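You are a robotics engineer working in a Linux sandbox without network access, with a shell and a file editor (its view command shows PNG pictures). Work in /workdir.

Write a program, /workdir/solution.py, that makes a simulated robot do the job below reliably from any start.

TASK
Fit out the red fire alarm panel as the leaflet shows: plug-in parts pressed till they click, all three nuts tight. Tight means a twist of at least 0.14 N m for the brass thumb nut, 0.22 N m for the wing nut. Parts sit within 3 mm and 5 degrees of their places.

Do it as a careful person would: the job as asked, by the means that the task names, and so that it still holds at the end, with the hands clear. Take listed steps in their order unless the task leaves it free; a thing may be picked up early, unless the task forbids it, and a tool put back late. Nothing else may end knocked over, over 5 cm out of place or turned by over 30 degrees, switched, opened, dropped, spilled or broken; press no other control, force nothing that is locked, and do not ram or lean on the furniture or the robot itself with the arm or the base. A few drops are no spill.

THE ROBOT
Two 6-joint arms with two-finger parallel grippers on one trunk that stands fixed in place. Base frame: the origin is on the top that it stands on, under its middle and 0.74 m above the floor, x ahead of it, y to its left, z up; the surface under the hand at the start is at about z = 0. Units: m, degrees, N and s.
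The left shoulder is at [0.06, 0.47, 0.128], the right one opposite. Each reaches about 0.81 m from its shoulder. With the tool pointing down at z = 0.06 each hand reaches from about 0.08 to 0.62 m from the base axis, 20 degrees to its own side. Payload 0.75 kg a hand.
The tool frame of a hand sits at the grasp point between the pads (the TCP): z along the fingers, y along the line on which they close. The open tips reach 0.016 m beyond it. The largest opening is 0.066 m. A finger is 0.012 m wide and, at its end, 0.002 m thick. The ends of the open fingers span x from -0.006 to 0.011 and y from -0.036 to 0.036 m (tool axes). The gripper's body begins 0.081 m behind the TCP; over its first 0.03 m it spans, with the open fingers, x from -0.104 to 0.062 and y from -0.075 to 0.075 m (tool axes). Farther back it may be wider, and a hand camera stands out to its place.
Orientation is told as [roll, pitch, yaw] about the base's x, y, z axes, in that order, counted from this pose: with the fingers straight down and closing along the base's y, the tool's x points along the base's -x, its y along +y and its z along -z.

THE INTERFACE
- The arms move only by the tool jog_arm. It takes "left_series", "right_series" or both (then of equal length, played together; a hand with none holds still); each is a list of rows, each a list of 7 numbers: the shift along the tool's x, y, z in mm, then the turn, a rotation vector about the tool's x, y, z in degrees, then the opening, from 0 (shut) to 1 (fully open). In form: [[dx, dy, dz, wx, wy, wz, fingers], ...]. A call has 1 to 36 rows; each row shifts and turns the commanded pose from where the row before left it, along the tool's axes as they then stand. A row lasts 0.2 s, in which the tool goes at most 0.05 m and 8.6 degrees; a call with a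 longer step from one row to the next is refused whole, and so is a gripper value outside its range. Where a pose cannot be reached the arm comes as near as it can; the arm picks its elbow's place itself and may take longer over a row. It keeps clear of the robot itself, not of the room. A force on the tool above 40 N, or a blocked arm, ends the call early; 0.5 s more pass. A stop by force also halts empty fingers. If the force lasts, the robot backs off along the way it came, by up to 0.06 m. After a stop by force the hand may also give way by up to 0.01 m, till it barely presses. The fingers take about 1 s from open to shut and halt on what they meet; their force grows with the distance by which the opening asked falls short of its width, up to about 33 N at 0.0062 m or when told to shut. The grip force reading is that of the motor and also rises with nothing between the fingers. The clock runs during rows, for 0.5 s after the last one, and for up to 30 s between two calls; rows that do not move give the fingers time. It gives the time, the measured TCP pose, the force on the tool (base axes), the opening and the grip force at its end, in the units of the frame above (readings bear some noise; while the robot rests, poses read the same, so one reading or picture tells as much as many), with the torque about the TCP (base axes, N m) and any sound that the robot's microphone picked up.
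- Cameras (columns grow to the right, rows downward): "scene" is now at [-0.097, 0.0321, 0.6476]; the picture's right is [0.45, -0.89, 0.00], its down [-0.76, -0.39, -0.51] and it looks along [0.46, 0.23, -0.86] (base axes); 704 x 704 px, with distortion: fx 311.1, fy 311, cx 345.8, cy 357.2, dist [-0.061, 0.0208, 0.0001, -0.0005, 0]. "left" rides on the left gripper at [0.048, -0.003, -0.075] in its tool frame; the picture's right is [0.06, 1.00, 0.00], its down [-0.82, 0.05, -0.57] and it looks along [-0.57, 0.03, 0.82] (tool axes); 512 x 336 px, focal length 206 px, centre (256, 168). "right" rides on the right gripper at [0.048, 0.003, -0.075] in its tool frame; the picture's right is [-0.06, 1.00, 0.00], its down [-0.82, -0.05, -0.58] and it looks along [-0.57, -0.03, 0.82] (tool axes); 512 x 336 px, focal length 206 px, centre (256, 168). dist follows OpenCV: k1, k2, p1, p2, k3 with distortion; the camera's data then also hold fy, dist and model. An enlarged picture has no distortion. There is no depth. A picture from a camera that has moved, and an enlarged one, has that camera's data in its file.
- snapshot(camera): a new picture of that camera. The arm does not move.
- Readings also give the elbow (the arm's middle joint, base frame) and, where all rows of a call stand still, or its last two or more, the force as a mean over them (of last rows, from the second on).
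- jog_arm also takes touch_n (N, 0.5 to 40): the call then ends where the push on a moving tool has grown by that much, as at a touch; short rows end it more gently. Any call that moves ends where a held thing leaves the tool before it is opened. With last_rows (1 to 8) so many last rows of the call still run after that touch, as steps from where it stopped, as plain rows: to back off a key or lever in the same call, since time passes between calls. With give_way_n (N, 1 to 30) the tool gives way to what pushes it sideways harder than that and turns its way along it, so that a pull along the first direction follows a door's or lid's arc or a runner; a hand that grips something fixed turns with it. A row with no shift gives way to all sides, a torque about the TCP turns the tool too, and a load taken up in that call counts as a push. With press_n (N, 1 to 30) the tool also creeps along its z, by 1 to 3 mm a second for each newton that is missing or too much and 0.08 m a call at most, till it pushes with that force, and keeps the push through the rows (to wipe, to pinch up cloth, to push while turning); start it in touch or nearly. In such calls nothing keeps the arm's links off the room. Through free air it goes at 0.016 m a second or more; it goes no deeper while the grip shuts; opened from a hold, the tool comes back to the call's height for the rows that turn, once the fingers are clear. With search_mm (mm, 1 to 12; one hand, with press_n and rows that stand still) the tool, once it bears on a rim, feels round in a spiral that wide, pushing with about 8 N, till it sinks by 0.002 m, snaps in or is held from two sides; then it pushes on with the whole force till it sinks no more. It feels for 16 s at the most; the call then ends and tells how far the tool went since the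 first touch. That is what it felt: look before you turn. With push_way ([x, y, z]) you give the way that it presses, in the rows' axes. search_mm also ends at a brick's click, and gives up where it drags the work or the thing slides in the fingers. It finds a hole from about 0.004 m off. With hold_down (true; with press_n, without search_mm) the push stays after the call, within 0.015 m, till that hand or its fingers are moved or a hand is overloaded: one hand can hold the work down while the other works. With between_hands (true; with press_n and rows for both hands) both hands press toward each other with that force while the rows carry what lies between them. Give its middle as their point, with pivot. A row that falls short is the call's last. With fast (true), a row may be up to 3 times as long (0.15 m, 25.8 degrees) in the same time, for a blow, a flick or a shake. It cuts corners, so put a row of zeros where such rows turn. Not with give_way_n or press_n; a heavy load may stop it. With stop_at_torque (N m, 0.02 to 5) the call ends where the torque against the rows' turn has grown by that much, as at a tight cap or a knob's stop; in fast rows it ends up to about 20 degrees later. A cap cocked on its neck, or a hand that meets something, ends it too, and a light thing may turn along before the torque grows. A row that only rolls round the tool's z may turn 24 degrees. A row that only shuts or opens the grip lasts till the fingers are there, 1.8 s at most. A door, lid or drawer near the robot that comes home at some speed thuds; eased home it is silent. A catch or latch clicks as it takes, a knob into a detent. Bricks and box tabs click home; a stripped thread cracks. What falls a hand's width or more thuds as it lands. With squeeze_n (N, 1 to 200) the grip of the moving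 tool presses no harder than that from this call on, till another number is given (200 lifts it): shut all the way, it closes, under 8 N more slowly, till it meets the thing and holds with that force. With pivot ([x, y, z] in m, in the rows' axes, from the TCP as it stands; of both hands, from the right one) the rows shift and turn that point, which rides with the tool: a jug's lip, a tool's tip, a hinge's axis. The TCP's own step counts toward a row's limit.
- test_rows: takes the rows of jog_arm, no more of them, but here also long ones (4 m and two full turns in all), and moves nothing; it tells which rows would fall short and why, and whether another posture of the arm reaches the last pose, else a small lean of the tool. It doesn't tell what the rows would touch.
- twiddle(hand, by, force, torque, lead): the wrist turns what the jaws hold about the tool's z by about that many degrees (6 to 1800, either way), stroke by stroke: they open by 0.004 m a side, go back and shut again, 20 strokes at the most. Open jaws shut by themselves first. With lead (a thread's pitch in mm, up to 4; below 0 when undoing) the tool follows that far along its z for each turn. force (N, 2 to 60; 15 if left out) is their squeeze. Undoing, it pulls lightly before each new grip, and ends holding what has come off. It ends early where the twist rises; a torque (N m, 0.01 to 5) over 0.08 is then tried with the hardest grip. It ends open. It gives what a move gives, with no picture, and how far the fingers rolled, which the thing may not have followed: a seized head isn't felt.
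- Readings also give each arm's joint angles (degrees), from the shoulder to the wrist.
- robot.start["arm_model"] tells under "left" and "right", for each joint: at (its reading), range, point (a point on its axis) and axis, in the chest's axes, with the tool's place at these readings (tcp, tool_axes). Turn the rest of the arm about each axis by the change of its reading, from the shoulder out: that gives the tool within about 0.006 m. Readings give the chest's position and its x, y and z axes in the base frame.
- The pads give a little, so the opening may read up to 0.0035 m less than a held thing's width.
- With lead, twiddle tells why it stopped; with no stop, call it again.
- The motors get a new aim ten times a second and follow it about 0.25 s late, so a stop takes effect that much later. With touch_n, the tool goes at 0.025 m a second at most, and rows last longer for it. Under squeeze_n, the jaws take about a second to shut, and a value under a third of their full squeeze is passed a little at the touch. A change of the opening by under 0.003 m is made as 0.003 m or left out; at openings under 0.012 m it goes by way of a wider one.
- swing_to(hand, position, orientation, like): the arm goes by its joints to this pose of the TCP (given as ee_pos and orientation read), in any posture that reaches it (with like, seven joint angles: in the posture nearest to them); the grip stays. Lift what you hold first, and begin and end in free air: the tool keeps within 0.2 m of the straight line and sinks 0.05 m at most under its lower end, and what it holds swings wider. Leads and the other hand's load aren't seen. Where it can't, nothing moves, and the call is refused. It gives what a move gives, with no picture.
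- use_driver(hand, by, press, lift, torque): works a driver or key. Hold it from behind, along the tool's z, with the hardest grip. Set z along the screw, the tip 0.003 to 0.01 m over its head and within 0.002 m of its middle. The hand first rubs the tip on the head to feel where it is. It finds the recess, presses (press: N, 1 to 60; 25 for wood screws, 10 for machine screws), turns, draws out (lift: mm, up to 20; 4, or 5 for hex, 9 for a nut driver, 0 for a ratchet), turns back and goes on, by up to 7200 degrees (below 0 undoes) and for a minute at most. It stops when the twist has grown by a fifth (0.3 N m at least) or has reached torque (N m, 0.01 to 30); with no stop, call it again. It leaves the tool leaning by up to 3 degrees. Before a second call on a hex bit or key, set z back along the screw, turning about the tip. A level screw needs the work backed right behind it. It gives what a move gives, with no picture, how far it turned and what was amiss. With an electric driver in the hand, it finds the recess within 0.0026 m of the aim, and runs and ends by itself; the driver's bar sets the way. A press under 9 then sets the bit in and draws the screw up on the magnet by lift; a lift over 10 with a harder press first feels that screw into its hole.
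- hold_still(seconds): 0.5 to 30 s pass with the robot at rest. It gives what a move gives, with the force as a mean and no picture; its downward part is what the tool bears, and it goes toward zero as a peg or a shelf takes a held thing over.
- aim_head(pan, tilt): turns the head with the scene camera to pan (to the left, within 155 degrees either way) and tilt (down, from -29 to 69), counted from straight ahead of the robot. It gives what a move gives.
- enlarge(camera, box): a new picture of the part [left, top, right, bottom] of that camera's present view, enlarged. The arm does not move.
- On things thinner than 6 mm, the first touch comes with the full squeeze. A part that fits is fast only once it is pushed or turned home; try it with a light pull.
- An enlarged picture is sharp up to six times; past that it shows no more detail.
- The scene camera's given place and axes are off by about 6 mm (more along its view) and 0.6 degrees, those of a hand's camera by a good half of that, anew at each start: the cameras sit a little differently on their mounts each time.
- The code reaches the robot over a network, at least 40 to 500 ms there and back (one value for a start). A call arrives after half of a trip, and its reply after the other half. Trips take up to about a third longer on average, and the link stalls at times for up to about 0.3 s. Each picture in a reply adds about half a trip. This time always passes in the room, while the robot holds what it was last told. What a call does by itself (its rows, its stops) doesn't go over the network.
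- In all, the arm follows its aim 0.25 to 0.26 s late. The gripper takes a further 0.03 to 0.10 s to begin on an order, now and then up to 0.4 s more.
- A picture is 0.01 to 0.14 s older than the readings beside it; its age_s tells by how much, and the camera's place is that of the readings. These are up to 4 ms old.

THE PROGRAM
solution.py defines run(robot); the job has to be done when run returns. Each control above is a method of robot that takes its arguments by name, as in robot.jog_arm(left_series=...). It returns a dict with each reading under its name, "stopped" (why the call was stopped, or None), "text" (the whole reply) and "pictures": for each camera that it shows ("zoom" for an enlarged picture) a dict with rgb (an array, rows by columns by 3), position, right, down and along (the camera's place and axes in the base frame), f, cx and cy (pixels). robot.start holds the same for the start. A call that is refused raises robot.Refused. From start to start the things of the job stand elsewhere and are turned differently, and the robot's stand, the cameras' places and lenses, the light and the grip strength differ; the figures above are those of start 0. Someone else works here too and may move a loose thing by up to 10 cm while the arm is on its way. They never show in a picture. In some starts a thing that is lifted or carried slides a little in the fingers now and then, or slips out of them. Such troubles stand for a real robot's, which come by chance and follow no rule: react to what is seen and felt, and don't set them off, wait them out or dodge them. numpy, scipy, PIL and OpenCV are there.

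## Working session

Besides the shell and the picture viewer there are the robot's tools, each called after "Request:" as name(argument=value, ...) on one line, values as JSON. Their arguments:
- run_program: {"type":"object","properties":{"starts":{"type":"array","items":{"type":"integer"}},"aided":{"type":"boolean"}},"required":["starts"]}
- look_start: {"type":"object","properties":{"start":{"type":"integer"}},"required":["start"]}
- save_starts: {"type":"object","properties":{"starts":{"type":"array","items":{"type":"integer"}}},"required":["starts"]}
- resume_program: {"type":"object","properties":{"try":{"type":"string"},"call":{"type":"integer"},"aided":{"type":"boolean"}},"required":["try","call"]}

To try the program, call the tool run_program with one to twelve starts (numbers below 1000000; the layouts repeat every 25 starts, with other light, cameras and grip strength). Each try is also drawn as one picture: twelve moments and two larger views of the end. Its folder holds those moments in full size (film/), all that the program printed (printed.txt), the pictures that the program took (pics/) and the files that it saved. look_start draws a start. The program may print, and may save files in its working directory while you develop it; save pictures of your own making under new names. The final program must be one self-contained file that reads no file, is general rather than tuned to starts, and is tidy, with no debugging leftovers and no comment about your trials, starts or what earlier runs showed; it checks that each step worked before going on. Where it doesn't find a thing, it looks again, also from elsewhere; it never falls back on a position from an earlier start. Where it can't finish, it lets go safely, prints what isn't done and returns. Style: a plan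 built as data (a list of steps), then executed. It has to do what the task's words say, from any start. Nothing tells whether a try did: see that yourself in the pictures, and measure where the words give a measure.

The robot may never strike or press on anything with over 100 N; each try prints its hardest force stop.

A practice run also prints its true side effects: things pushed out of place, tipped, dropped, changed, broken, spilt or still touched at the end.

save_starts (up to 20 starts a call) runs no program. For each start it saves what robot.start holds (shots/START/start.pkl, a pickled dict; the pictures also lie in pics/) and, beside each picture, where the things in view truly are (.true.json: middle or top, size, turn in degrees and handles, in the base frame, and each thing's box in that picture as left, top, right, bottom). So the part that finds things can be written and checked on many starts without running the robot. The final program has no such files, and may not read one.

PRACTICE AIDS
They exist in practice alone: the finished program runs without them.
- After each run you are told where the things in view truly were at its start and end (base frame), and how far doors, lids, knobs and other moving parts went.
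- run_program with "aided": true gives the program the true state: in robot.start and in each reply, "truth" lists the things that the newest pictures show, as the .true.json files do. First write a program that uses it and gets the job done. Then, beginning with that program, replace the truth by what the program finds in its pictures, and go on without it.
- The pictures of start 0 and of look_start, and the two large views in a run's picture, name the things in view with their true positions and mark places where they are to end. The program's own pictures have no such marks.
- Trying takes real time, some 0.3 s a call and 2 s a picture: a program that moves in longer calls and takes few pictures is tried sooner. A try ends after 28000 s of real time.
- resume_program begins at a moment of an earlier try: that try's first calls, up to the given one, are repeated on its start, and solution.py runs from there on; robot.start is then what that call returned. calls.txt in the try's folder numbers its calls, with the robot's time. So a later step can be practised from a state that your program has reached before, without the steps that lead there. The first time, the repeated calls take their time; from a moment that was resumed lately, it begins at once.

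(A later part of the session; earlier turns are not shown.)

Request:
run_program(starts=[0,1,2,3,4,5,6,7,8,9,10,11])

```text
start 0: the program ran to its end; ended at 615 s after 345 calls; force stops 0; side effects: none; picture: runs/017_start0/film.png
truly, at the start (base frame, m): red panel case middle [0.341, 0.292, 0.042], turned -89.0 degrees; main circuit board middle [0.233, 0.691, 0.028], turned -173.0 degrees; standby battery middle [0.483, 0.623, 0.031], turned -10.0 degrees; standby battery middle [0.517, 0.556, 0.031], turned -175.0 degrees; power supply middle [0.405, 0.517, 0.023], turned 86.0 degrees; yellow battery strap middle [0.492, 0.301, 0.006], turned -94.0 degrees; orange terminal plug middle [0.37, -0.095, 0.013], turned 48.0 degrees; blue terminal plug middle [0.502, 0.175, 0.007], turned 25.0 degrees; yellow terminal plug middle [0.136, 0.18, 0.007], turned -18.0 degrees; white terminal plug middle [0.211, 0.02, 0.013], turned -11.0 degrees; blue zone card middle [0.42, 0.063, 0.026], turned -90.0 degrees; blue zone card middle [0.42, 0.011, 0.026], turned -90.0 degrees; grey relay middle [0.275, 0.037, 0.014], turned 6.0 degrees; grey relay middle [0.419, -0.055, 0.014], turned -125.0 degrees; red fuse carrier middle [0.335, 0.099, 0.009], turned -27.0 degrees; red fuse carrier middle [0.347, -0.166, 0.005], turned -9.0 degrees
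truly, at the end (base frame, m): red panel case middle [0.341, 0.292, 0.042], turned -89.0 degrees; main circuit board middle [0.233, 0.691, 0.028], turned -173.0 degrees; standby battery middle [0.276, 0.378, 0.037], turned -89.0 degrees; standby battery middle [0.279, 0.268, 0.037], turned 91.0 degrees; power supply middle [0.405, 0.517, 0.023], turned 86.0 degrees; yellow battery strap middle [0.277, 0.323, 0.065], turned 91.0 degrees; orange terminal plug middle [0.37, -0.095, 0.013], turned 48.0 degrees; blue terminal plug middle [0.502, 0.175, 0.007], turned 25.0 degrees; yellow terminal plug middle [0.136, 0.18, 0.007], turned -18.0 degrees; white terminal plug middle [0.211, 0.02, 0.013], turned -11.0 degrees; blue zone card middle [0.42, 0.063, 0.026], turned -90.0 degrees; blue zone card middle [0.42, 0.011, 0.026], turned -90.0 degrees; grey relay middle [0.275, 0.037, 0.014], turned 6.0 degrees; grey relay middle [0.419, -0.055, 0.014], turned -125.0 degrees; red fuse carrier middle [0.335, 0.099, 0.009], turned -27.0 degrees; red fuse carrier middle [0.347, -0.166, 0.005], turned -9.0 degrees
Mishap: the fingers did not get round the wing nut.
Mishap: the wing nut is not where it was.
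Mishap: the wing nut is not where it was.
Mishap: the wing nut is not where it was.
Mishap: the wing nut is not where it was.
FAILED 19
cpu 54 s, 288 MB

start 1: the program ran to its end; ended at 649 s after 423 calls; force stops 0; side effects: none; picture: runs/017_start1/film.png
truly, at the start (base frame, m): red panel case middle [0.35, 0.03, 0.042], turned -90.0 degrees; main circuit board middle [0.175, 0.295, 0.024], turned -7.0 degrees; standby battery middle [0.421, 0.315, 0.031], turned 150.0 degrees; standby battery middle [0.437, 0.43, 0.031], turned 62.0 degrees; power supply middle [0.614, 0.333, 0.023], turned 4.0 degrees; yellow battery strap middle [0.204, -0.071, 0.006], turned -94.0 degrees; orange terminal plug middle [0.488, -0.323, 0.01], turned 1.0 degrees; blue terminal plug middle [0.122, 0.052, 0.007], turned 51.0 degrees; yellow terminal plug middle [0.13, -0.12, 0.007], turned -16.0 degrees; white terminal plug middle [0.465, -0.267, 0.013], turned -43.0 degrees; blue zone card middle [0.42, -0.187, 0.026], turned -90.0 degrees; blue zone card middle [0.42, -0.239, 0.026], turned -90.0 degrees; grey relay middle [0.148, -0.049, 0.008], turned 99.0 degrees; grey relay middle [0.184, -0.395, 0.008], turned -97.0 degrees; red fuse carrier middle [0.532, -0.233, 0.005], turned -18.0 degrees; red fuse carrier middle [0.467, -0.214, 0.011], turned -117.0 degrees
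truly, at the end (base frame, m): red panel case middle [0.35, 0.03, 0.042], turned -90.0 degrees; main circuit board middle [0.393, 0.051, 0.03], turned -90.0 degrees; standby battery middle [0.421, 0.315, 0.031], turned 150.0 degrees; standby battery middle [0.437, 0.43, 0.031], turned 62.0 degrees; power supply middle [0.614, 0.333, 0.023], turned 4.0 degrees; yellow battery strap middle [0.204, -0.071, 0.006], turned -94.0 degrees; orange terminal plug middle [0.487, -0.324, 0.01], turned 2.0 degrees; blue terminal plug middle [0.122, 0.052, 0.007], turned 51.0 degrees; yellow terminal plug middle [0.429, 0.032, 0.029], turned -90.0 degrees; white terminal plug middle [0.464, -0.268, 0.013], turned -43.0 degrees; blue zone card middle [0.189, 0.043, 0.003], turned 120.0 degrees; blue zone card middle [0.384, 0.127, 0.038], turned 90.0 degrees; grey relay middle [0.055, -0.057, 0.008], turned 120.0 degrees; grey relay middle [0.395, 0.009, 0.03], turned -90.0 degrees; red fuse carrier middle [0.532, -0.233, 0.005], turned -18.0 degrees; red fuse carrier middle [0.467, -0.214, 0.011], turned -117.0 degrees
Mishap: the card is not where it was.
Mishap: the relay is not where it was.
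Mishap: the relay did not enter its seat.
cpu 73 s, 272 MB

start 2: the program ran to its end; ended at 615 s after 425 calls; force stops 0; side effects: none; picture: runs/017_start2/film.png
truly, at the start (base frame, m): red panel case middle [0.336, 0.189, 0.042], turned -92.0 degrees; main circuit board middle [0.252, 0.566, 0.027], turned -93.0 degrees; standby battery middle [0.46, 0.545, 0.031], turned 85.0 degrees; standby battery middle [0.389, 0.448, 0.031], turned -96.0 degrees; power supply middle [0.163, 0.221, 0.023], turned -8.0 degrees; yellow battery strap middle [0.495, 0.218, 0.006], turned -88.0 degrees; orange terminal plug middle [0.51, -0.068, 0.007], turned 88.0 degrees; blue terminal plug middle [0.126, -0.152, 0.012], turned -138.0 degrees; yellow terminal plug middle [0.225, -0.096, 0.013], turned -63.0 degrees; white terminal plug middle [0.166, 0.094, 0.007], turned -169.0 degrees; blue zone card middle [0.342, -0.034, 0.026], turned -91.0 degrees; blue zone card middle [0.341, -0.086, 0.026], turned -91.0 degrees; grey relay middle [0.444, -0.077, 0.008], turned -15.0 degrees; grey relay middle [0.489, 0.094, 0.008], turned -36.0 degrees; red fuse carrier middle [0.489, 0.035, 0.005], turned -74.0 degrees; red fuse carrier middle [0.25, -0.052, 0.011], turned -17.0 degrees
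truly, at the end (base frame, m): red panel case middle [0.336, 0.189, 0.042], turned -92.0 degrees; main circuit board middle [0.381, 0.208, 0.03], turned -92.0 degrees; standby battery middle [0.389, 0.448, 0.031], turned -96.0 degrees; power supply middle [0.163, 0.221, 0.023], turned -8.0 degrees; yellow battery strap middle [0.495, 0.218, 0.006], turned -88.0 degrees; orange terminal plug middle [0.51, -0.068, 0.007], turned 88.0 degrees; blue terminal plug middle [0.126, -0.152, 0.012], turned -139.0 degrees; yellow terminal plug middle [0.225, -0.096, 0.013], turned -63.0 degrees; white terminal plug middle [0.166, 0.094, 0.007], turned -169.0 degrees; blue zone card middle [0.342, -0.034, 0.026], turned -91.0 degrees; blue zone card middle [0.341, -0.086, 0.026], turned -91.0 degrees; grey relay middle [0.381, 0.166, 0.03], turned -93.0 degrees; grey relay middle [0.489, 0.094, 0.008], turned -36.0 degrees; red fuse carrier middle [0.489, 0.035, 0.005], turned -74.0 degrees; red fuse carrier middle [0.345, 0.221, 0.028], turned 88.0 degrees; round buzzer middle [0.347, 0.149, 0.026], turned -53.0 degrees
Mishap: the relay did not enter its seat.
Mishap: the buzzer is not where it was.
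Mishap: the buzzer is not where it was.
cpu 86 s, 293 MB

start 3: the program ran to its end; ended at 592 s after 369 calls; force stops 0; side effects: none; picture: runs/017_start3/film.png
truly, at the start (base frame, m): red panel case middle [0.35, 0.13, 0.042], turned -90.0 degrees; main circuit board middle [0.296, 0.536, 0.028], turned 74.0 degrees; standby battery middle [0.577, 0.454, 0.031], turned -15.0 degrees; standby battery middle [0.443, 0.61, 0.031], turned 15.0 degrees; power supply middle [0.114, 0.315, 0.023], turned -152.0 degrees; yellow battery strap middle [0.505, 0.13, 0.006], turned -90.0 degrees; orange terminal plug middle [0.49, -0.26, 0.008], turned 79.0 degrees; blue terminal plug middle [0.148, -0.118, 0.007], turned 155.0 degrees; yellow terminal plug middle [0.195, -0.34, 0.007], turned 170.0 degrees; white terminal plug middle [0.354, -0.174, 0.013], turned -177.0 degrees; blue zone card middle [0.42, -0.087, 0.026], turned -90.0 degrees; blue zone card middle [0.42, -0.139, 0.026], turned -90.0 degrees; grey relay middle [0.346, -0.143, 0.014], turned 168.0 degrees; grey relay middle [0.155, -0.001, 0.008], turned -3.0 degrees; red fuse carrier middle [0.218, -0.062, 0.011], turned -155.0 degrees; red fuse carrier middle [0.305, -0.139, 0.011], turned 91.0 degrees
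truly, at the end (base frame, m): red panel case middle [0.35, 0.13, 0.042], turned -90.0 degrees; main circuit board middle [0.394, 0.149, 0.03], turned -90.0 degrees; standby battery middle [0.577, 0.454, 0.031], turned -15.0 degrees; standby battery middle [0.443, 0.61, 0.031], turned 15.0 degrees; power supply middle [0.114, 0.315, 0.023], turned -152.0 degrees; yellow battery strap middle [0.505, 0.13, 0.006], turned -90.0 degrees; orange terminal plug middle [0.49, -0.26, 0.008], turned 80.0 degrees; blue terminal plug middle [0.148, -0.118, 0.007], turned 155.0 degrees; yellow terminal plug middle [0.195, -0.34, 0.007], turned 170.0 degrees; white terminal plug middle [0.354, -0.175, 0.013], turned -177.0 degrees; blue zone card middle [0.42, -0.087, 0.026], turned -90.0 degrees; blue zone card middle [0.386, 0.192, 0.038], turned 90.0 degrees; grey relay middle [0.396, 0.075, 0.03], turned -90.0 degrees; grey relay middle [0.155, -0.001, 0.008], turned -3.0 degrees; red fuse carrier middle [0.218, -0.062, 0.011], turned -155.0 degrees; red fuse carrier middle [0.358, 0.125, 0.028], turned -90.0 degrees
cpu 63 s, 274 MB

start 4: the program ran to its end; ended at 500 s after 406 calls; force stops 0; side effects: fp wing is still touched; picture: runs/017_start4/film.png
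truly, at the start (base frame, m): red panel case middle [0.35, -0.02, 0.042], turned -90.0 degrees; main circuit board middle [0.068, 0.238, 0.023], turned -168.0 degrees; standby battery middle [0.576, 0.309, 0.031], turned -113.0 degrees; standby battery middle [0.464, 0.353, 0.031], turned 53.0 degrees; power supply middle [0.301, 0.368, 0.023], turned -142.0 degrees; yellow battery strap middle [0.498, 0.04, 0.006], turned -92.0 degrees; orange terminal plug middle [0.127, -0.149, 0.007], turned -26.0 degrees; blue terminal plug middle [0.47, -0.231, 0.013], turned -90.0 degrees; yellow terminal plug middle [0.375, -0.378, 0.013], turned -58.0 degrees; white terminal plug middle [0.275, -0.487, 0.007], turned -118.0 degrees; blue zone card middle [0.42, -0.237, 0.026], turned -90.0 degrees; blue zone card middle [0.42, -0.289, 0.026], turned -90.0 degrees; grey relay middle [0.34, -0.507, 0.008], turned 93.0 degrees; grey relay middle [0.334, -0.46, 0.008], turned -95.0 degrees; red fuse carrier middle [0.167, -0.069, 0.005], turned -38.0 degrees; red fuse carrier middle [0.526, -0.319, 0.005], turned 35.0 degrees
truly, at the end (base frame, m): red panel case middle [0.357, -0.009, 0.042], turned -91.0 degrees; main circuit board middle [0.068, 0.238, 0.023], turned -168.0 degrees; standby battery middle [0.294, -0.031, 0.037], turned 88.0 degrees; standby battery middle [0.296, 0.08, 0.037], turned -91.0 degrees; power supply middle [0.406, -0.128, 0.029], turned 89.0 degrees; yellow battery strap middle [0.296, 0.026, 0.065], turned -91.0 degrees; orange terminal plug middle [0.127, -0.149, 0.007], turned -26.0 degrees; blue terminal plug middle [0.47, -0.231, 0.013], turned -90.0 degrees; yellow terminal plug middle [0.375, -0.378, 0.013], turned -58.0 degrees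; white terminal plug middle [0.275, -0.487, 0.007], turned -118.0 degrees; blue zone card middle [0.42, -0.237, 0.026], turned -90.0 degrees; blue zone card middle [0.42, -0.289, 0.026], turned -90.0 degrees; grey relay middle [0.34, -0.507, 0.008], turned 93.0 degrees; grey relay middle [0.334, -0.46, 0.008], turned -95.0 degrees; red fuse carrier middle [0.167, -0.069, 0.005], turned -38.0 degrees; red fuse carrier middle [0.526, -0.319, 0.005], turned 35.0 degrees
Mishap: the panel is not where it was.
Mishap: the panel is not where it was.
Mishap: the right arm was stopped: stopped in row 22 (right hand): the held thing left the tool; the commanded pose is now the measured one.
Mishap: the wing nut is not where it was.
Mishap: the wing nut is not where it was.
FAILED 19
cpu 50 s, 284 MB

start 5: the program ran to its end; ended at 1027 s after 609 calls; force stops 2, the hardest at 40 N; side effects: none; picture: runs/017_start5/film.png
truly, at the start (base frame, m): red panel case middle [0.343, -0.008, 0.042], turned -90.0 degrees; main circuit board middle [0.158, 0.296, 0.024], turned -11.0 degrees; standby battery middle [0.501, 0.345, 0.031], turned 179.0 degrees; standby battery middle [0.49, 0.183, 0.031], turned -88.0 degrees; power supply middle [0.382, 0.336, 0.023], turned 170.0 degrees; yellow battery strap middle [0.501, -0.068, 0.006], turned -90.0 degrees; orange terminal plug middle [0.287, -0.251, 0.013], turned -75.0 degrees; blue terminal plug middle [0.462, -0.24, 0.013], turned 81.0 degrees; yellow terminal plug middle [0.148, -0.079, 0.007], turned -89.0 degrees; white terminal plug middle [0.321, -0.48, 0.007], turned -123.0 degrees; blue zone card middle [0.42, -0.237, 0.026], turned -90.0 degrees; blue zone card middle [0.42,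 -0.289, 0.026], turned -90.0 degrees; grey relay middle [0.105, -0.087, 0.008], turned -19.0 degrees; grey relay middle [0.213, -0.34, 0.014], turned 177.0 degrees; red fuse carrier middle [0.533, -0.301, 0.005], turned 154.0 degrees; red fuse carrier middle [0.165, -0.324, 0.005], turned -43.0 degrees
truly, at the end (base frame, m): red panel case middle [0.264, -0.113, 0.042], turned -99.0 degrees; main circuit board middle [0.309, -0.099, 0.03], turned -99.0 degrees; standby battery middle [0.501, 0.345, 0.031], turned 179.0 degrees; standby battery middle [0.49, 0.183, 0.031], turned -88.0 degrees; power supply middle [0.382, 0.336, 0.023], turned 170.0 degrees; yellow battery strap middle [0.501, -0.068, 0.006], turned -90.0 degrees; orange terminal plug middle [0.244, -0.318, 0.013], turned -76.0 degrees; blue terminal plug middle [0.419, -0.31, 0.013], turned 79.0 degrees; yellow terminal plug middle [0.146, -0.079, 0.007], turned -98.0 degrees; white terminal plug middle [0.156, 0.02, 0.011], turned 30.0 degrees; blue zone card middle [0.377, -0.311, 0.026], turned -91.0 degrees; blue zone card middle [0.376, -0.361, 0.026], turned -91.0 degrees; grey relay middle [0.105, -0.087, 0.008], turned -19.0 degrees; grey relay middle [0.168, -0.406, 0.014], turned 175.0 degrees; red fuse carrier middle [0.533, -0.301, 0.005], turned 154.0 degrees; red fuse carrier middle [0.152, -0.326, 0.005], turned -66.0 degrees
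Mishap: the thumb nut is not in its seat.
Mishap: the panel is not where it was.
Mishap: the right arm was stopped: stopped in row 3 (right hand): the force on the tool passed its limit at 40 N (the readings are from after the stop); the commanded pose is now the measured one.
Mishap: no way to handle the thumb nut.
Mishap: no way to handle the thumb nut.
FAILED 2
Mishap: the right arm was stopped: stopped in row 7 (right hand): the force on the tool passed its limit at 40 N (the readings are from after the stop); the commanded pose is now the measured one.
Mishap: the fingers did not get round the white plug.
Mishap: the fingers did not get round the white plug.
Mishap: the fingers did not get round the white plug.
Mishap: the fingers did not get round the white plug.
FAILED 6
cpu 202 s, 332 MB

start 6: the program ran to its end; ended at 552 s after 457 calls; force stops 2, the hardest at 52 N; side effects: none; picture: runs/017_start6/film.png
truly, at the start (base frame, m): red panel case middle [0.35, -0.02, 0.042], turned -90.0 degrees; main circuit board middle [0.223, 0.291, 0.029], turned -118.0 degrees; standby battery middle [0.405, 0.402, 0.031], turned -25.0 degrees; standby battery middle [0.583, 0.345, 0.031], turned 25.0 degrees; power supply middle [0.391, 0.223, 0.023], turned 102.0 degrees; yellow battery strap middle [0.548, 0.249, 0.006], turned 173.0 degrees; orange terminal plug middle [0.421, -0.388, 0.013], turned 114.0 degrees; blue terminal plug middle [0.428, -0.321, 0.013], turned -41.0 degrees; yellow terminal plug middle [0.136, -0.312, 0.007], turned 44.0 degrees; white terminal plug middle [0.641, -0.395, 0.007], turned 158.0 degrees; blue zone card middle [0.42, -0.237, 0.026], turned -90.0 degrees; blue zone card middle [0.42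, -0.289, 0.026], turned -90.0 degrees; grey relay middle [0.182, 0.053, 0.008], turned 57.0 degrees; grey relay middle [0.467, -0.473, 0.008], turned -135.0 degrees; red fuse carrier middle [0.437, -0.203, 0.009], turned -177.0 degrees; red fuse carrier middle [0.175, -0.098, 0.005], turned 110.0 degrees
truly, at the end (base frame, m): red panel case middle [0.351, -0.023, 0.042], turned -90.0 degrees; main circuit board middle [0.223, 0.291, 0.029], turned -118.0 degrees; standby battery middle [0.281, 0.064, 0.04], turned -90.0 degrees; standby battery middle [0.288, -0.046, 0.037], turned -89.0 degrees; power supply middle [0.402, -0.141, 0.029], turned 90.0 degrees; yellow battery strap middle [0.34, 0.014, 0.017], turned 94.0 degrees; orange terminal plug middle [0.421, -0.388, 0.013], turned 114.0 degrees; blue terminal plug middle [0.428, -0.321, 0.013], turned -41.0 degrees; yellow terminal plug middle [0.136, -0.312, 0.007], turned 44.0 degrees; white terminal plug middle [0.641, -0.395, 0.007], turned 158.0 degrees; blue zone card middle [0.42, -0.237, 0.026], turned -90.0 degrees; blue zone card middle [0.42, -0.289, 0.026], turned -90.0 degrees; grey relay middle [0.182, 0.053, 0.008], turned 57.0 degrees; grey relay middle [0.467, -0.473, 0.008], turned -135.0 degrees; red fuse carrier middle [0.437, -0.203, 0.009], turned -177.0 degrees; red fuse carrier middle [0.175, -0.098, 0.005], turned 110.0 degrees
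Mishap: the wing nut is not where it was.
Mishap: the wing nut did not enter its seat.
Mishap: the panel is not where it was.
Mishap: the left arm was stopped: stopped in row 21 (left hand): the force on the tool passed its limit at 52 N (the readings are from after the stop); the commanded pose is now the measured one.
Mishap: the left arm was stopped: stopped in row 5 (left hand): the force on the tool passed its limit at 46 N (the readings are from after the stop); the commanded pose is now the measured one.
FAILED 19
cpu 55 s, 283 MB

start 7: the program ran to its end; ended at 532 s after 379 calls; force stops 0; side effects: none; picture: runs/017_start7/film.png
truly, at the start (base frame, m): red panel case middle [0.34, 0.285, 0.042], turned -94.0 degrees; main circuit board middle [0.188, 0.654, 0.029], turned 55.0 degrees; standby battery middle [0.436, 0.607, 0.031], turned -14.0 degrees; standby battery middle [0.466, 0.68, 0.031], turned 154.0 degrees; power supply middle [0.382, 0.528, 0.023], turned -74.0 degrees; yellow battery strap middle [0.501, 0.299, 0.006], turned -87.0 degrees; orange terminal plug middle [0.392, -0.122, 0.013], turned -59.0 degrees; blue terminal plug middle [0.366, 0.063, 0.013], turned -83.0 degrees; yellow terminal plug middle [0.501, 0.064, 0.007], turned 18.0 degrees; white terminal plug middle [0.347, -0.101, 0.013], turned 54.0 degrees; blue zone card middle [0.415, 0.044, 0.026], turned -90.0 degrees; blue zone card middle [0.415, -0.008, 0.026], turned -90.0 degrees; grey relay middle [0.456, 0.079, 0.012], turned 90.0 degrees; grey relay middle [0.142, 0.173, 0.008], turned -92.0 degrees; red fuse carrier middle [0.11, 0.088, 0.005], turned -12.0 degrees; red fuse carrier middle [0.125, 0.231, 0.005], turned -87.0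 degrees
truly, at the end (base frame, m): red panel case middle [0.34, 0.285, 0.042], turned -94.0 degrees; main circuit board middle [0.383, 0.302, 0.03], turned -94.0 degrees; yellow battery strap middle [0.501, 0.299, 0.006], turned -87.0 degrees; orange terminal plug middle [0.423, 0.357, 0.029], turned -94.0 degrees; blue terminal plug middle [0.366, 0.063, 0.013], turned -83.0 degrees; yellow terminal plug middle [0.501, 0.064, 0.007], turned 18.0 degrees; white terminal plug middle [0.347, -0.101, 0.013], turned 54.0 degrees; blue zone card middle [0.38, 0.379, 0.038], turned -94.0 degrees; blue zone card middle [0.415, -0.008, 0.026], turned -90.0 degrees; grey relay middle [0.456, 0.079, 0.012], turned 90.0 degrees; grey relay middle [0.142, 0.173, 0.008], turned -92.0 degrees; red fuse carrier middle [0.11, 0.088, 0.005], turned -12.0 degrees; red fuse carrier middle [0.125, 0.231, 0.005], turned -87.0 degrees; round buzzer middle [0.347, 0.244, 0.026], turned 37.0 degrees; wing nut middle [0.192, -0.204, 0.008], turned 173.0 degrees; brass thumb nut middle [0.043, -0.138, 0.007], turned -82.0 degrees
Mishap: the orange plug is not where it was.
Mishap: the fingers did not get round the card.
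cpu 42 s, 276 MB

start 8: the program ran to its end; ended at 679 s after 486 calls; force stops 4, the hardest at 48 N; side effects: none; picture: runs/017_start8/film.png
truly, at the start (base frame, m): red panel case middle [0.211, 0.194, 0.042], turned -85.0 degrees; main circuit board middle [0.384, 0.564, 0.014], turned 76.0 degrees; standby battery middle [0.398, 0.383, 0.031], turned 108.0 degrees; standby battery middle [0.579, 0.499, 0.031], turned 66.0 degrees; power supply middle [0.427, 0.203, 0.023], turned 7.0 degrees; yellow battery strap middle [0.497, 0.137, 0.006], turned -90.0 degrees; orange terminal plug middle [0.128, -0.041, 0.007], turned 124.0 degrees; blue terminal plug middle [0.459, 0.025, 0.007], turned -14.0 degrees; yellow terminal plug middle [0.417, -0.265, 0.007], turned 158.0 degrees; white terminal plug middle [0.119, -0.19, 0.007], turned -46.0 degrees; blue zone card middle [0.42, -0.037, 0.026], turned -90.0 degrees; blue zone card middle [0.42, -0.089, 0.026], turned -90.0 degrees; grey relay middle [0.522, -0.264, 0.008], turned -74.0 degrees; grey relay middle [0.265, 0.006, 0.011], turned 90.0 degrees; red fuse carrier middle [0.266, -0.105, 0.011], turned 82.0 degrees; red fuse carrier middle [0.168, 0.003, 0.005], turned -89.0 degrees
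truly, at the end (base frame, m): red panel case middle [0.208, 0.199, 0.042], turned -85.0 degrees; main circuit board middle [0.248, 0.223, 0.03], turned -85.0 degrees; standby battery middle [0.398, 0.383, 0.031], turned 108.0 degrees; standby battery middle [0.579, 0.499, 0.031], turned 66.0 degrees; power supply middle [0.427, 0.203, 0.023], turned 7.0 degrees; yellow battery strap middle [0.497, 0.137, 0.006], turned -90.0 degrees; orange terminal plug middle [0.128, -0.041, 0.007], turned 124.0 degrees; blue terminal plug middle [0.459, 0.025, 0.007], turned -14.0 degrees; yellow terminal plug middle [0.417, -0.265, 0.007], turned 158.0 degrees; white terminal plug middle [0.119, -0.19, 0.007], turned -46.0 degrees; blue zone card middle [0.42, -0.037, 0.026], turned -90.0 degrees; blue zone card middle [0.42, -0.089, 0.026], turned -90.0 degrees; grey relay middle [0.522, -0.264, 0.008], turned -74.0 degrees; grey relay middle [0.265, 0.006, 0.011], turned 90.0 degrees; red fuse carrier middle [0.211, 0.232, 0.028], turned -85.0 degrees; red fuse carrier middle [0.168, 0.003, 0.005], turned -89.0 degrees
Mishap: the fuse is not where it was.
Mishap: the left arm was stopped: stopped in row 9 (left hand): the force on the tool passed its limit at 45 N (the readings are from after the stop); the commanded pose is now the measured one.
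Mishap: the left arm was stopped: stopped in row 8 (left hand): the force on the tool passed its limit at 40 N (the readings are from after the stop); the commanded pose is now the measured one.
Mishap: the display is stuck in its socket.
Mishap: the left arm was stopped: stopped in row 7 (left hand): the force on the tool passed its limit at 45 N (the readings are from after the stop); the commanded pose is now the measured one.
Mishap: the left arm was stopped: stopped in row 5 (left hand): the force on the tool passed its limit at 48 N (the readings are from after the stop); the commanded pose is now the measured one.
FAILED 14
cpu 64 s, 276 MB

start 9: the program ran to its end; ended at 634 s after 435 calls; force stops 0; side effects: none; picture: runs/017_start9/film.png
truly, at the start (base frame, m): red panel case middle [0.336, 0.285, 0.042], turned -95.0 degrees; main circuit board middle [0.224, 0.711, 0.026], turned 53.0 degrees; standby battery middle [0.435, 0.687, 0.031], turned 85.0 degrees; standby battery middle [0.522, 0.589, 0.031], turned 103.0 degrees; power supply middle [0.449, 0.555, 0.023], turned -1.0 degrees; yellow battery strap middle [0.505, 0.28, 0.006], turned -90.0 degrees; orange terminal plug middle [0.449, -0.019, 0.013], turned -30.0 degrees; blue terminal plug middle [0.283, 0.053, 0.013], turned -152.0 degrees; yellow terminal plug middle [0.445, -0.162, 0.007], turned -111.0 degrees; white terminal plug middle [0.16, 0.065, 0.007], turned 78.0 degrees; blue zone card middle [0.42, 0.063, 0.026], turned -90.0 degrees; blue zone card middle [0.42, 0.011, 0.026], turned -90.0 degrees; grey relay middle [0.102, 0.321, 0.008], turned 51.0 degrees; grey relay middle [0.598, 0.034, 0.008], turned -102.0 degrees; red fuse carrier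 middle [0.402, -0.15, 0.005], turned 105.0 degrees; red fuse carrier middle [0.537, -0.01, 0.005], turned -6.0 degrees
truly, at the end (base frame, m): red panel case middle [0.336, 0.285, 0.042], turned -95.0 degrees; main circuit board middle [0.38, 0.302, 0.03], turned -95.0 degrees; yellow battery strap middle [0.277, 0.323, 0.024], turned 85.0 degrees; orange terminal plug middle [0.449, -0.019, 0.013], turned -30.0 degrees; blue terminal plug middle [0.283, 0.053, 0.013], turned -152.0 degrees; yellow terminal plug middle [0.445, -0.162, 0.007], turned -111.0 degrees; white terminal plug middle [0.16, 0.065, 0.007], turned 78.0 degrees; blue zone card middle [0.42, 0.063, 0.026], turned -90.0 degrees; blue zone card middle [0.42, 0.011, 0.026], turned -90.0 degrees; grey relay middle [0.378, 0.26, 0.03], turned -95.0 degrees; grey relay middle [0.375, 0.228, 0.03], turned 85.0 degrees; red fuse carrier middle [0.402, -0.15, 0.005], turned 105.0 degrees; red fuse carrier middle [0.537, -0.01, 0.005], turned -6.0 degrees; round buzzer middle [0.502, 0.158, 0.008], turned -136.0 degrees; wing nut middle [0.225, -0.1, 0.013], turned -102.0 degrees; brass thumb nut middle [0.528, -0.112, 0.007], turned 140.0 degrees
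Mishap: the left arm was stopped: None.
Mishap: the strap is not in its seat.
Mishap: the strap is not in its seat.
Mishap: the strap is not in its seat.
cpu 58 s, 290 MB

start 10: the program ran to its end; ended at 643 s after 415 calls; force stops 0; side effects: none; picture: runs/017_start10/film.png
truly, at the start (base frame, m): red panel case middle [0.334, -0.01, 0.042], turned -88.0 degrees; main circuit board middle [0.275, 0.333, 0.029], turned -92.0 degrees; standby battery middle [0.153, 0.284, 0.031], turned 132.0 degrees; standby battery middle [0.525, 0.401, 0.031], turned -41.0 degrees; power supply middle [0.403, 0.207, 0.023], turned 105.0 degrees; yellow battery strap middle [0.497, 0.058, 0.006], turned -83.0 degrees; orange terminal plug middle [0.285, -0.215, 0.013], turned 31.0 degrees; blue terminal plug middle [0.331, -0.407, 0.018], turned -78.0 degrees; yellow terminal plug middle [0.106, -0.102, 0.007], turned -122.0 degrees; white terminal plug middle [0.347, -0.471, 0.007], turned 124.0 degrees; blue zone card middle [0.42, -0.237, 0.026], turned -90.0 degrees; blue zone card middle [0.42, -0.289, 0.026], turned -90.0 degrees; grey relay middle [0.174, -0.009, 0.008], turned 169.0 degrees; grey relay middle [0.308, -0.42, 0.014], turned -87.0 degrees; red fuse carrier middle [0.049, -0.18, 0.005], turned 58.0 degrees; red fuse carrier middle [0.065, -0.318, 0.005], turned -155.0 degrees
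truly, at the end (base frame, m): red panel case middle [0.334, -0.01, 0.042], turned -88.0 degrees; main circuit board middle [0.376, 0.01, 0.03], turned -88.0 degrees; standby battery middle [0.153, 0.284, 0.031], turned 132.0 degrees; standby battery middle [0.525, 0.401, 0.031], turned -41.0 degrees; power supply middle [0.403, 0.207, 0.023], turned 105.0 degrees; yellow battery strap middle [0.497, 0.058, 0.006], turned -83.0 degrees; orange terminal plug middle [0.41, 0.068, 0.029], turned -88.0 degrees; blue terminal plug middle [0.411, 0.03, 0.029], turned -88.0 degrees; yellow terminal plug middle [0.412, -0.008, 0.029], turned -89.0 degrees; white terminal plug middle [0.413, -0.046, 0.029], turned -89.0 degrees; blue zone card middle [0.42, -0.237, 0.026], turned -90.0 degrees; blue zone card middle [0.42, -0.289, 0.026], turned -90.0 degrees; grey relay middle [0.174, -0.009, 0.008], turned 169.0 degrees; grey relay middle [0.308, -0.42, 0.014], turned -87.0 degrees; red fuse carrier middle [0.049, -0.18, 0.005], turned 58.0 degrees; red fuse carrier middle [0.065, -0.318, 0.005], turned -155.0 degrees
cpu 68 s, 290 MB

start 11: the program ran to its end; ended at 476 s after 362 calls; force stops 0; side effects: none; picture: runs/017_start11/film.png
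truly, at the start (base frame, m): red panel case middle [0.35, 0.03, 0.042], turned -90.0 degrees; main circuit board middle [0.253, 0.321, 0.029], turned 151.0 degrees; standby battery middle [0.522, 0.314, 0.031], turned -68.0 degrees; standby battery middle [0.423, 0.512, 0.031], turned 67.0 degrees; power supply middle [0.144, 0.057, 0.023], turned 173.0 degrees; yellow battery strap middle [0.499, -0.018, 0.006], turned -95.0 degrees; orange terminal plug middle [0.159, -0.212, 0.007], turned 33.0 degrees; blue terminal plug middle [0.562, -0.264, 0.007], turned 132.0 degrees; yellow terminal plug middle [0.32, -0.229, 0.013], turned -103.0 degrees; white terminal plug middle [0.465, -0.409, 0.007], turned 101.0 degrees; blue zone card middle [0.42, -0.187, 0.026], turned -90.0 degrees; blue zone card middle [0.42, -0.239, 0.026], turned -90.0 degrees; grey relay middle [0.459, -0.356, 0.014], turned 21.0 degrees; grey relay middle [0.142, -0.276, 0.008], turned 104.0 degrees; red fuse carrier middle [0.199, 0.008, 0.005], turned -21.0 degrees; red fuse carrier middle [0.139, -0.128, 0.005], turned -29.0 degrees
truly, at the end (base frame, m): red panel case middle [0.35, 0.03, 0.042], turned -90.0 degrees; main circuit board middle [0.394, 0.05, 0.03], turned -90.0 degrees; standby battery middle [0.522, 0.314, 0.031], turned -68.0 degrees; standby battery middle [0.423, 0.512, 0.031], turned 67.0 degrees; power supply middle [0.401, -0.088, 0.029], turned 90.0 degrees; yellow battery strap middle [0.499, -0.018, 0.006], turned -95.0 degrees; orange terminal plug middle [0.159, -0.212, 0.007], turned 33.0 degrees; blue terminal plug middle [0.562, -0.264, 0.007], turned 132.0 degrees; yellow terminal plug middle [0.32, -0.229, 0.013], turned -103.0 degrees; white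 terminal plug middle [0.465, -0.409, 0.007], turned 101.0 degrees; blue zone card middle [0.386, 0.093, 0.038], turned -90.0 degrees; blue zone card middle [0.386, 0.127, 0.038], turned 90.0 degrees; grey relay middle [0.459, -0.356, 0.014], turned 32.0 degrees; grey relay middle [0.142, -0.276, 0.008], turned 104.0 degrees; red fuse carrier middle [0.199, 0.008, 0.005], turned -21.0 degrees; red fuse carrier middle [0.139, -0.128, 0.005], turned -29.0 degrees
Mishap: the circuit board did not enter its seat.
Mishap: the circuit board did not enter its seat.
Mishap: the fingers did not get round the card.
Mishap: the buzzer did not enter its seat.
cpu 50 s, 278 MB
```

```bash
cd /workdir && sed -n 1,300p src/k_job.py
```

```text
# ---------------------------------------------------------------------------
# The job: skills for one part at a time, and what to do when one of them fails.
# ---------------------------------------------------------------------------

SCENERY = (CASE, NEIGHBOUR, LEAFLET, BOARD, MAT, REST)
SEARCH_ORDER = (*SCENERY, STRAP, BATTERY, BATTERY, SUPPLY, DISPLAY, BLUE_PLUG, CARD, CARD, ORANGE_PLUG, YELLOW_PLUG, FUSE, FUSE,
                THUMB_NUT, THUMB_NUT, WHITE_PLUG, BUZZER, RELAY, RELAY, WING_NUT)
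LOOKOUTS = tuple(np.array([x, y, 0]) for x in (0.38, 0.25, 0.51, 0.12, 0.62) for y in (0, -0.38, 0.38))
MOST_MOVES, MOST_MISHAPS, MOST_STROKES = 60, 15, 30
TIGHT_MARGINS = ((2, 0.17), (7, 0.1))    # so many readings in a row are to be so much over the twist that is asked
FLIPS = (np.eye(4), turn(z=math.pi), turn(y=math.pi), turn(x=math.pi))


class Job:
    def __init__(self, robot):
        self.robot, self.head = robot, Head(robot)
        self.arms = [Arm(robot, side) for side in ("left", "right")]
        self.things = [Thing(kind) for kind in SEARCH_ORDER]
        self.case, self.shunned, self.stale = self.of_kind(CASE)[0], [], False
        self.case.fitted = True

    def of_kind(self, kind):
        return [thing for thing in self.things if thing.kind is kind]

    def others(self, thing):
        return [other for other in self.things if other is not thing]

    def held_by(self, arm):
        return next((thing for thing in self.things if thing.holder is arm), None)

    def around(self, thing, point=None):
        return bodies_near(self.others(thing), thing.middle if point is None else point)

    def nearest_arm(self, point):
        return min(self.arms, key=lambda arm: norm(arm.shoulder[:3, 3] - point))

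    def seat(self, step):
        return self.of_kind(step.base)[0].T @ shift(*np.multiply(step.place, MM))

    def move_panel(self, step):
        for thing in self.things:
            thing.T = step @ thing.T if thing.fitted else thing.T

    # Moving ------------------------------------------------------------------

    def travel(self, arm, goal, jaws=None):
        """Takes a hand to a pose; out of a tight place and into one it goes slowly and straight."""
        load, fixed = self.held_by(arm), obstacles(self.things)
        if np.isnan(joint_angles(arm.shoulder, goal)).any():
            raise Trouble(f"out of the {arm.side} arm's reach")
        own = carried_blocks(arm, jaws or arm.opening, load)
        if rise := headroom(arm, arm.tool, own, fixed):
            arm.slide(shift(z=rise) @ arm.tool, stride=0.015)
        arm.jaws, above = jaws or arm.jaws, shift(z=(rise := headroom(arm, goal, own, fixed))) @ goal
        arm.go(travel_path(arm, q := joint_angles(arm.shoulder, above), own, fixed))
        arm.swing(q)
        if rise:
            arm.settle(above, 1.2 * MM)
            arm.slide(goal, stride=0.015)

    def park(self, arm):
        goal = pose((0.24, math.copysign(0.5, arm.shoulder[1, 3]), 0.3), TOOL_DOWN)
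        if not arm.is_at(goal, 0.02):
            self.travel(arm, goal)

    def use(self, arm):
        """Clears the other arm away."""
        self.park(self.arms[1 - self.arms.index(arm)])
        return arm

    # Looking -----------------------------------------------------------------

    def survey(self, kinds=SEARCH_ORDER):
        """Checks from the head where the loose things are, and looks for those that are not there."""
        for arm in self.arms:
            self.park(arm)
        survey, self.stale = Survey(self.head.survey(), self.things), False
        if not self.case.examined:
            self.find_panel(survey)
        loose = [t for t in self.things if t.kind in kinds and not t.holder and not t.fitted]
        for thing in placed(loose):
            survey.confirm(thing)
        for anywhere in (False, True):
            for thing in loose:
                if thing.T is None:
                    survey.find(thing, survey.GOOD if anywhere or thing.kind in SCENERY else survey.SURE, anywhere)
        return survey

    def find_panel(self, survey):
        """Finds the case; if it has been shifted, so has all that is in it."""
        found = Thing(CASE)
        Survey(survey.views, []).find(found, survey.GOOD)
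        if self.case.T is None:
            self.case.T = found.T
        elif found.T is not None and found.T[:3, 0] @ self.case.T[:3, 0] > 0.7:
            self.move_panel(upright(found.T, self.case.T[2, 3]) @ inverse(upright(self.case.T)))
        self.case.examined = self.case.T is not None

    def seek(self, thing):
        """Looks for a thing from the head, then with the hands' cameras: where it was last seen, and all over the bench."""
        self.survey()
        for spot in LOOKOUTS if thing.last_seen is None else (thing.last_seen[:3, 3] * (1, 1, 0), *LOOKOUTS):
            arm = self.nearest_arm(spot)
            if thing.T is None and (goal := overlook(arm, spot, self.things)) is not None:
                self.travel(self.use(arm), goal, FULL_OPENING)
                survey = Survey([arm.look(spot + y * goal[:3, 1], 0.09) for y in (0, -0.14, 0.14)], self.things)
                survey.find(thing, survey.FAIR, True)
        if thing.T is None:
            raise Trouble(f"no {thing.kind.name} is in sight")

    def find_case(self):
        """Starts the calibration with the case as the head sees it."""
        views = self.survey(SCENERY[:3]).views
        if self.case.T is None:
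            raise Trouble("the panel case is not in sight")
        calibration = Calibration([*self.arms, self.head], upright(self.case.T, 0))
        for view in sorted(views, key=lambda v: norm(v.pixels(self.case.middle) - v.centre)):
            if view.inside(view.pixels(apply(calibration.case, CASE.shape.points))).mean() > 0.3:
                calibration.sight_case(self.head, view, CASE.shape)
        return calibration

    def prepare(self):
        """Finds the case, calibrates the cameras and the arms on it, and then finds everything else."""
        calibration = self.find_case()
        for arm in self.arms:
            self.calibrate(self.use(arm), calibration)
        self.case.T = calibration.case
        for thing in self.others(self.case):
            thing.T = None
        self.survey()
        return True

    def calibrate(self, arm, calibration):
        rng, tools = np.random.default_rng(0), []
        for yaw, pitch, roll, x, y, away in rng.uniform((-180, -35, -40, -50, -30, 220), (180, 45, 40, 50, 30, 400), (3000, 6)):
            R = turn(z=yaw * DEG) @ turn(y=pitch * DEG) @ turn(x=roll * DEG) @ pose(axes=TOOL_DOWN)
            target = apply(calibration.case, np.array([x, y, 20]) * MM)
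            tools.append(pose(target) @ R @ pose(-arm.mount[:3, 3] - away * MM * np.array([-0.28, 0, 0.96])))
        tools = np.array(tools)
        tools = tools[posture_cost(joint_angles(arm.shoulder, tools)) < 1]
        hands = blocks(tools, hand_boxes(0, 66))
        low, high = (hands[..., :3] - extents(hands)).min(1), (hands[..., :3] + extents(hands)).max(1)
        tools = tools[(low[:, 2] > 0.125) & (low[:, 0] > 0.08) & (high[:, 0] < 0.5)][:150]
        unseen = blocks(np.eye(4), spans([span(400, 0, 700, 2000, 0, 90)]))
        arm.jaws = FULL_OPENING
        for q in calibration.best_postures(arm, list(joint_angles(arm.shoulder, tools)), 7):
            arm.go(travel_path(arm, q, carried_blocks(arm, arm.jaws, None), np.vstack([obstacles(self.things), unseen])))
            calibration.sight_case(arm, arm.look(), CASE.shape)
        views, openings = [], []
        for jaws in (0.05, 0.03, 0.012):
            arm.grip(jaws)
            views.append(arm.look(apply(arm.tool, (0, 0, 5 * MM)), 0.026))
            openings.append(arm.opening)
        calibration.sight_fingers(arm, views, openings)
        arm.jaws = FULL_OPENING

    def sight(self, arm, thing, earlier=(), reach=8 * MM):
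        """Fits a lying thing in a new picture from a hand and in earlier ones; gives the new picture."""
        kind, others, ground = thing.kind, self.around(thing), ground_at(self.others(thing), thing.middle)
        view = arm.look(thing.middle, norm(kind.size) / 2 + reach + 8 * MM)
        views, spreads = [*earlier, view], (7, 3.5, 1.8, 1.0)
        tips = 3 * DEG if kind is BOARD or kind.size.max() < 0.07 else DEG
        stiffness = doubt((5 * MM, 5 * MM, 2 * MM), (tips, tips, 10 * DEG))

        def best(shape, poses, keep):
            starts = [T for _, T in search(view, shape, poses, reach, others, 0.6 * MM, keep)]
            return max((refine(views, shape, T, stiffness, others, spreads) for T in starts),
                       key=lambda f: f.score, default=Fit(thing.T))

        def put_down(T):
            middle = apply(T, kind.middle)
            height = apply(kind.resting(T, 0, 0, ground), kind.middle)[2]
            return kind.resting(T, *view.on_level(view.pixels(middle), height)[:2], ground)

        if apply(thing.T, kind.corners)[:, 2].min() < -MM:
            thing.T = put_down(thing.T)
        fit = refine(views, thing.shape, thing.T, stiffness, others, spreads)
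        if fit.score < 0.6 or not earlier:
            turns = (0,) if kind.turns > 2 and lean(thing.T) < 0.5 else (0, -6, 6)
            poses = [nudged(thing.T, np.r_[0, 0, 0, 0, 0, a * DEG], thing.middle) for a in turns]
            fit = max(fit, best(thing.shape, poses, 2), key=lambda f: f.score - 0.03 * (f is not fit))
        if fit.score < 0.55 and kind not in SUPPORTS and not thing.examined:
            poses = [kind.resting(turn(z=a * DEG) @ rest, *thing.middle[:2], ground) for rest in kind.rests
                     for a in range(0, 180 if kind.marked else 360, 12)]
            anew = best(kind.shape, poses, 6)
            if anew.score > fit.score + 0.08:
                fit, thing.votes = anew, None
        flat = put_down(levelled(fit.T))
        if norm(difference(flat, fit.T) * (0, 0, 25, 1, 1, 0)) < 9 * DEG:
            flat = refine(views, thing.shape, flat, doubt((5 * MM, 5 * MM, 0.2 * MM), (0.2 * DEG, 0.2 * DEG, 10 * DEG)), others, spreads)
            fit = max(fit, flat, key=lambda f: f.score + 0.05 * (f is flat))
        if fit.score < 0.38:
            thing.doubt()
            self.stale |= thing.T is None
            raise Trouble(f"the {kind.name} is not where it was")
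        thing.T = fit.T
        return view

    def tell_way_up(self, thing, view, T):
        """Adds what a view shows of a block's marks to what earlier ones did; gives the turn that its pose then needs."""
        if not thing.kind.marked:
            return FLIPS[0]
        middle, others = pose(thing.kind.middle), self.around(thing, apply(T, thing.kind.middle))
        flips = [middle @ flip @ inverse(middle) for flip in FLIPS]
        votes = np.array([mark_evidence(view, thing.kind.close, T @ flip, others) for flip in flips])
        best = votes.argmax() if thing.votes is None else ((votes := votes + thing.votes) + (0.03, 0, 0, 0)).argmax()
        thing.votes = votes[np.arange(4) ^ best]
        return flips[best] if best else FLIPS[0]

    def examine(self, arm, thing, near):
        """Looks at a thing aslant, for its exact place, its way up and the places of its neighbours."""
        self.travel(arm, viewpoint(arm, thing, self.others(thing), near), FULL_OPENING)
        wide, surroundings = arm.look(), thing.blocks[None] + np.r_[0, 0, 0, [0.04] * 3, [0] * 9]
        for other in placed(self.others(thing)):
            if not other.fitted and clearance(surroundings, other.blocks)[0] < 0:
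                stiffness = doubt((4 * MM, 4 * MM, 0.5 * MM), (0.5 * DEG, 0.5 * DEG, 2 * DEG))
                for _, T in search(wide, other.shape, [other.T], 9 * MM, self.around(other), keep=1):
                    fit = refine([wide], other.shape, T, stiffness, self.around(other), guess=other.T)
                    other.T = fit.T if fit.score > 0.45 and fit.count > 25 else other.T
        view = self.sight(arm, thing, reach=0.014)
        thing.T, thing.examined = thing.T @ self.tell_way_up(thing, view, thing.T), True

    def sight_held(self, arm, thing, view):
        """Fits the held thing, which may have slid along the pads."""
        tool, slid = arm.tool, difference(thing.grasp, thing.gripped) * (1, 0, 1, 0, 1, 0)
        guess, others = tool @ nudged(thing.gripped, slid), self.around(thing, tool[:3, 3])
        stiffness = doubt((2 * MM, 0.6 * MM, 2 * MM), (2 * DEG, 4 * DEG, 1.5 * DEG), tool)
        fit = refine([view], thing.shape, tool @ thing.grasp, stiffness, others, (5, 2.5, 1.3, 0.9), guess)
        if fit.score < 0.55:
            pads = tool @ pose((PAD_MIDDLE, 0, TIP - 2 * MM))
            poses = [pads @ turn(y=a * DEG) @ shift(z=z * MM) @ inverse(pads) @ guess for a in (0, -8, 8, -18, 18, -30, 30) for z in (0, -4, 4)]
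            for _, T in search(view, thing.shape, poses, 5 * MM, others, 0.5 * MM, 5, level=False):
                along_pads = tool @ nudged(thing.gripped, difference(inverse(tool) @ T, thing.gripped) * (1, 0, 1, 0, 1, 0))
                other = refine([view], thing.shape, T, stiffness, others, (4, 2, 1.3, 0.9), along_pads)
                other.score -= 0.1
                fit = max(fit, other, key=lambda f: f.score)
        if fit.score > 0.3:
            thing.grasp = inverse(tool) @ fit.T

    def look_at_held(self, arm, thing, beyond=0.0):
        if not arm.holds(thing.width):
            raise Trouble(f"the {thing.kind.name} is not in the fingers")
        middle = apply(shift(z=-beyond / 2) @ arm.tool @ thing.grasp, thing.kind.middle)
        view = arm.look(middle, norm(thing.kind.size) / 2 + beyond / 2 + 0.01)
        if not thing.askew:
            self.sight_held(arm, thing, view)
        return view

    def sight_panel(self, views, step):
        """Fits the case or the board in close views, and then the sharp edges inside the case if they matter."""
        stiffness, spreads = doubt((1.5 * MM, 1.5 * MM, 0.5 * MM), (0.15 * DEG, 0.15 * DEG, 0.5 * DEG)), (5, 2.5, 1.3, 0.9)

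        def fit_of(base, shape, reach=0):
            others = [t.body for t in self.others(base) if t.fitted and t is not self.case]
            starts = [T for _, T in search(views[-1], shape, [base.T], reach, others, keep=2)] if reach else [base.T]
            return max((refine(views, shape, T, stiffness, others, spreads) for T in starts), key=lambda f: f.score, default=Fit(base.T))

        base = self.of_kind(step.base)[0]
        fit = fit_of(base, base.kind.shape)
        if fit.score < 0.42:
            fit = max(fit, fit_of(base, base.kind.shape, 0.012), key=lambda f: f.score - 0.08 * (f is not fit))
        if fit.score < 0.25:
            self.case.examined, self.stale = False, True
            raise Trouble("the panel is not where it was")
        self.move_panel(fit.T @ inverse(base.T))
        if (base is self.case or step.twist) and (fit := fit_of(self.case, CASE.close)).score > 0.42:
            self.move_panel(fit.T @ inverse(self.case.T))

    def sight_seated(self, arm, thing, step):
        """Fits a part in its seat, for its height and the way it points; one that is not there counts as loose again."""
        kind, view = thing.kind, arm.look(thing.middle, norm(thing.kind.size) / 2 + 0.028)
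        self.sight_panel([view], step)
        others, seat = self.around(thing), self.seat(step)
        tips, spreads = (0.5 if step.twist else 2) * DEG, (7, 3.5, 1.8, 1)
        stiffness = doubt((0.6 * MM, 0.6 * MM, 2 * MM), (tips, tips, 8 * DEG))
        guess = pose((*seat[:2, 3], thing.T[2, 3]), upright(thing.T))
        fit = refine([view], thing.shape, guess, stiffness, others, spreads)
        if fit.score < 0.5:
            poses = [shift(z=z * MM) @ guess @ turn(z=a * DEG) for z in (0, 5) for a in range(0, 360 // kind.turns if step.twist else 1, 15)]
            fits = [refine([view], thing.shape, T, stiffness, others, spreads) for _, T in search(view, thing.shape, poses, 4 * MM, others)]
            fit = max([fit, *fits], key=lambda f: f.score - 0.05 * (f is not fit))
        off = (fit.T - seat)[:3, 3]
        if fit.score < 0.3 or norm(off[:2]) > 3 * MM or off[2] > step.entered * MM or lean(fit.T) > (6 if step.twist or step.clicks else 3) * DEG:
            thing.T, thing.fitted, thing.examined = fit.T, False, False
            raise Trouble(f"the {kind.name} is not in its seat")
        thing.T = upright(fit.T)

    # Handling ----------------------------------------------------------------

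    def pick(self, thing, route):
        """Takes a thing up, unless it turns out to lie otherwise than planned."""
        arm, planned = route.arm, thing.T

        def goal(rise=0.0):
            return shift(z=rise) @ thing.T @ inverse(route.grasp)

        self.travel(arm, goal(HOVER), opening_for(route.width) * MM)
        views = [self.sight(arm, thing)]
```

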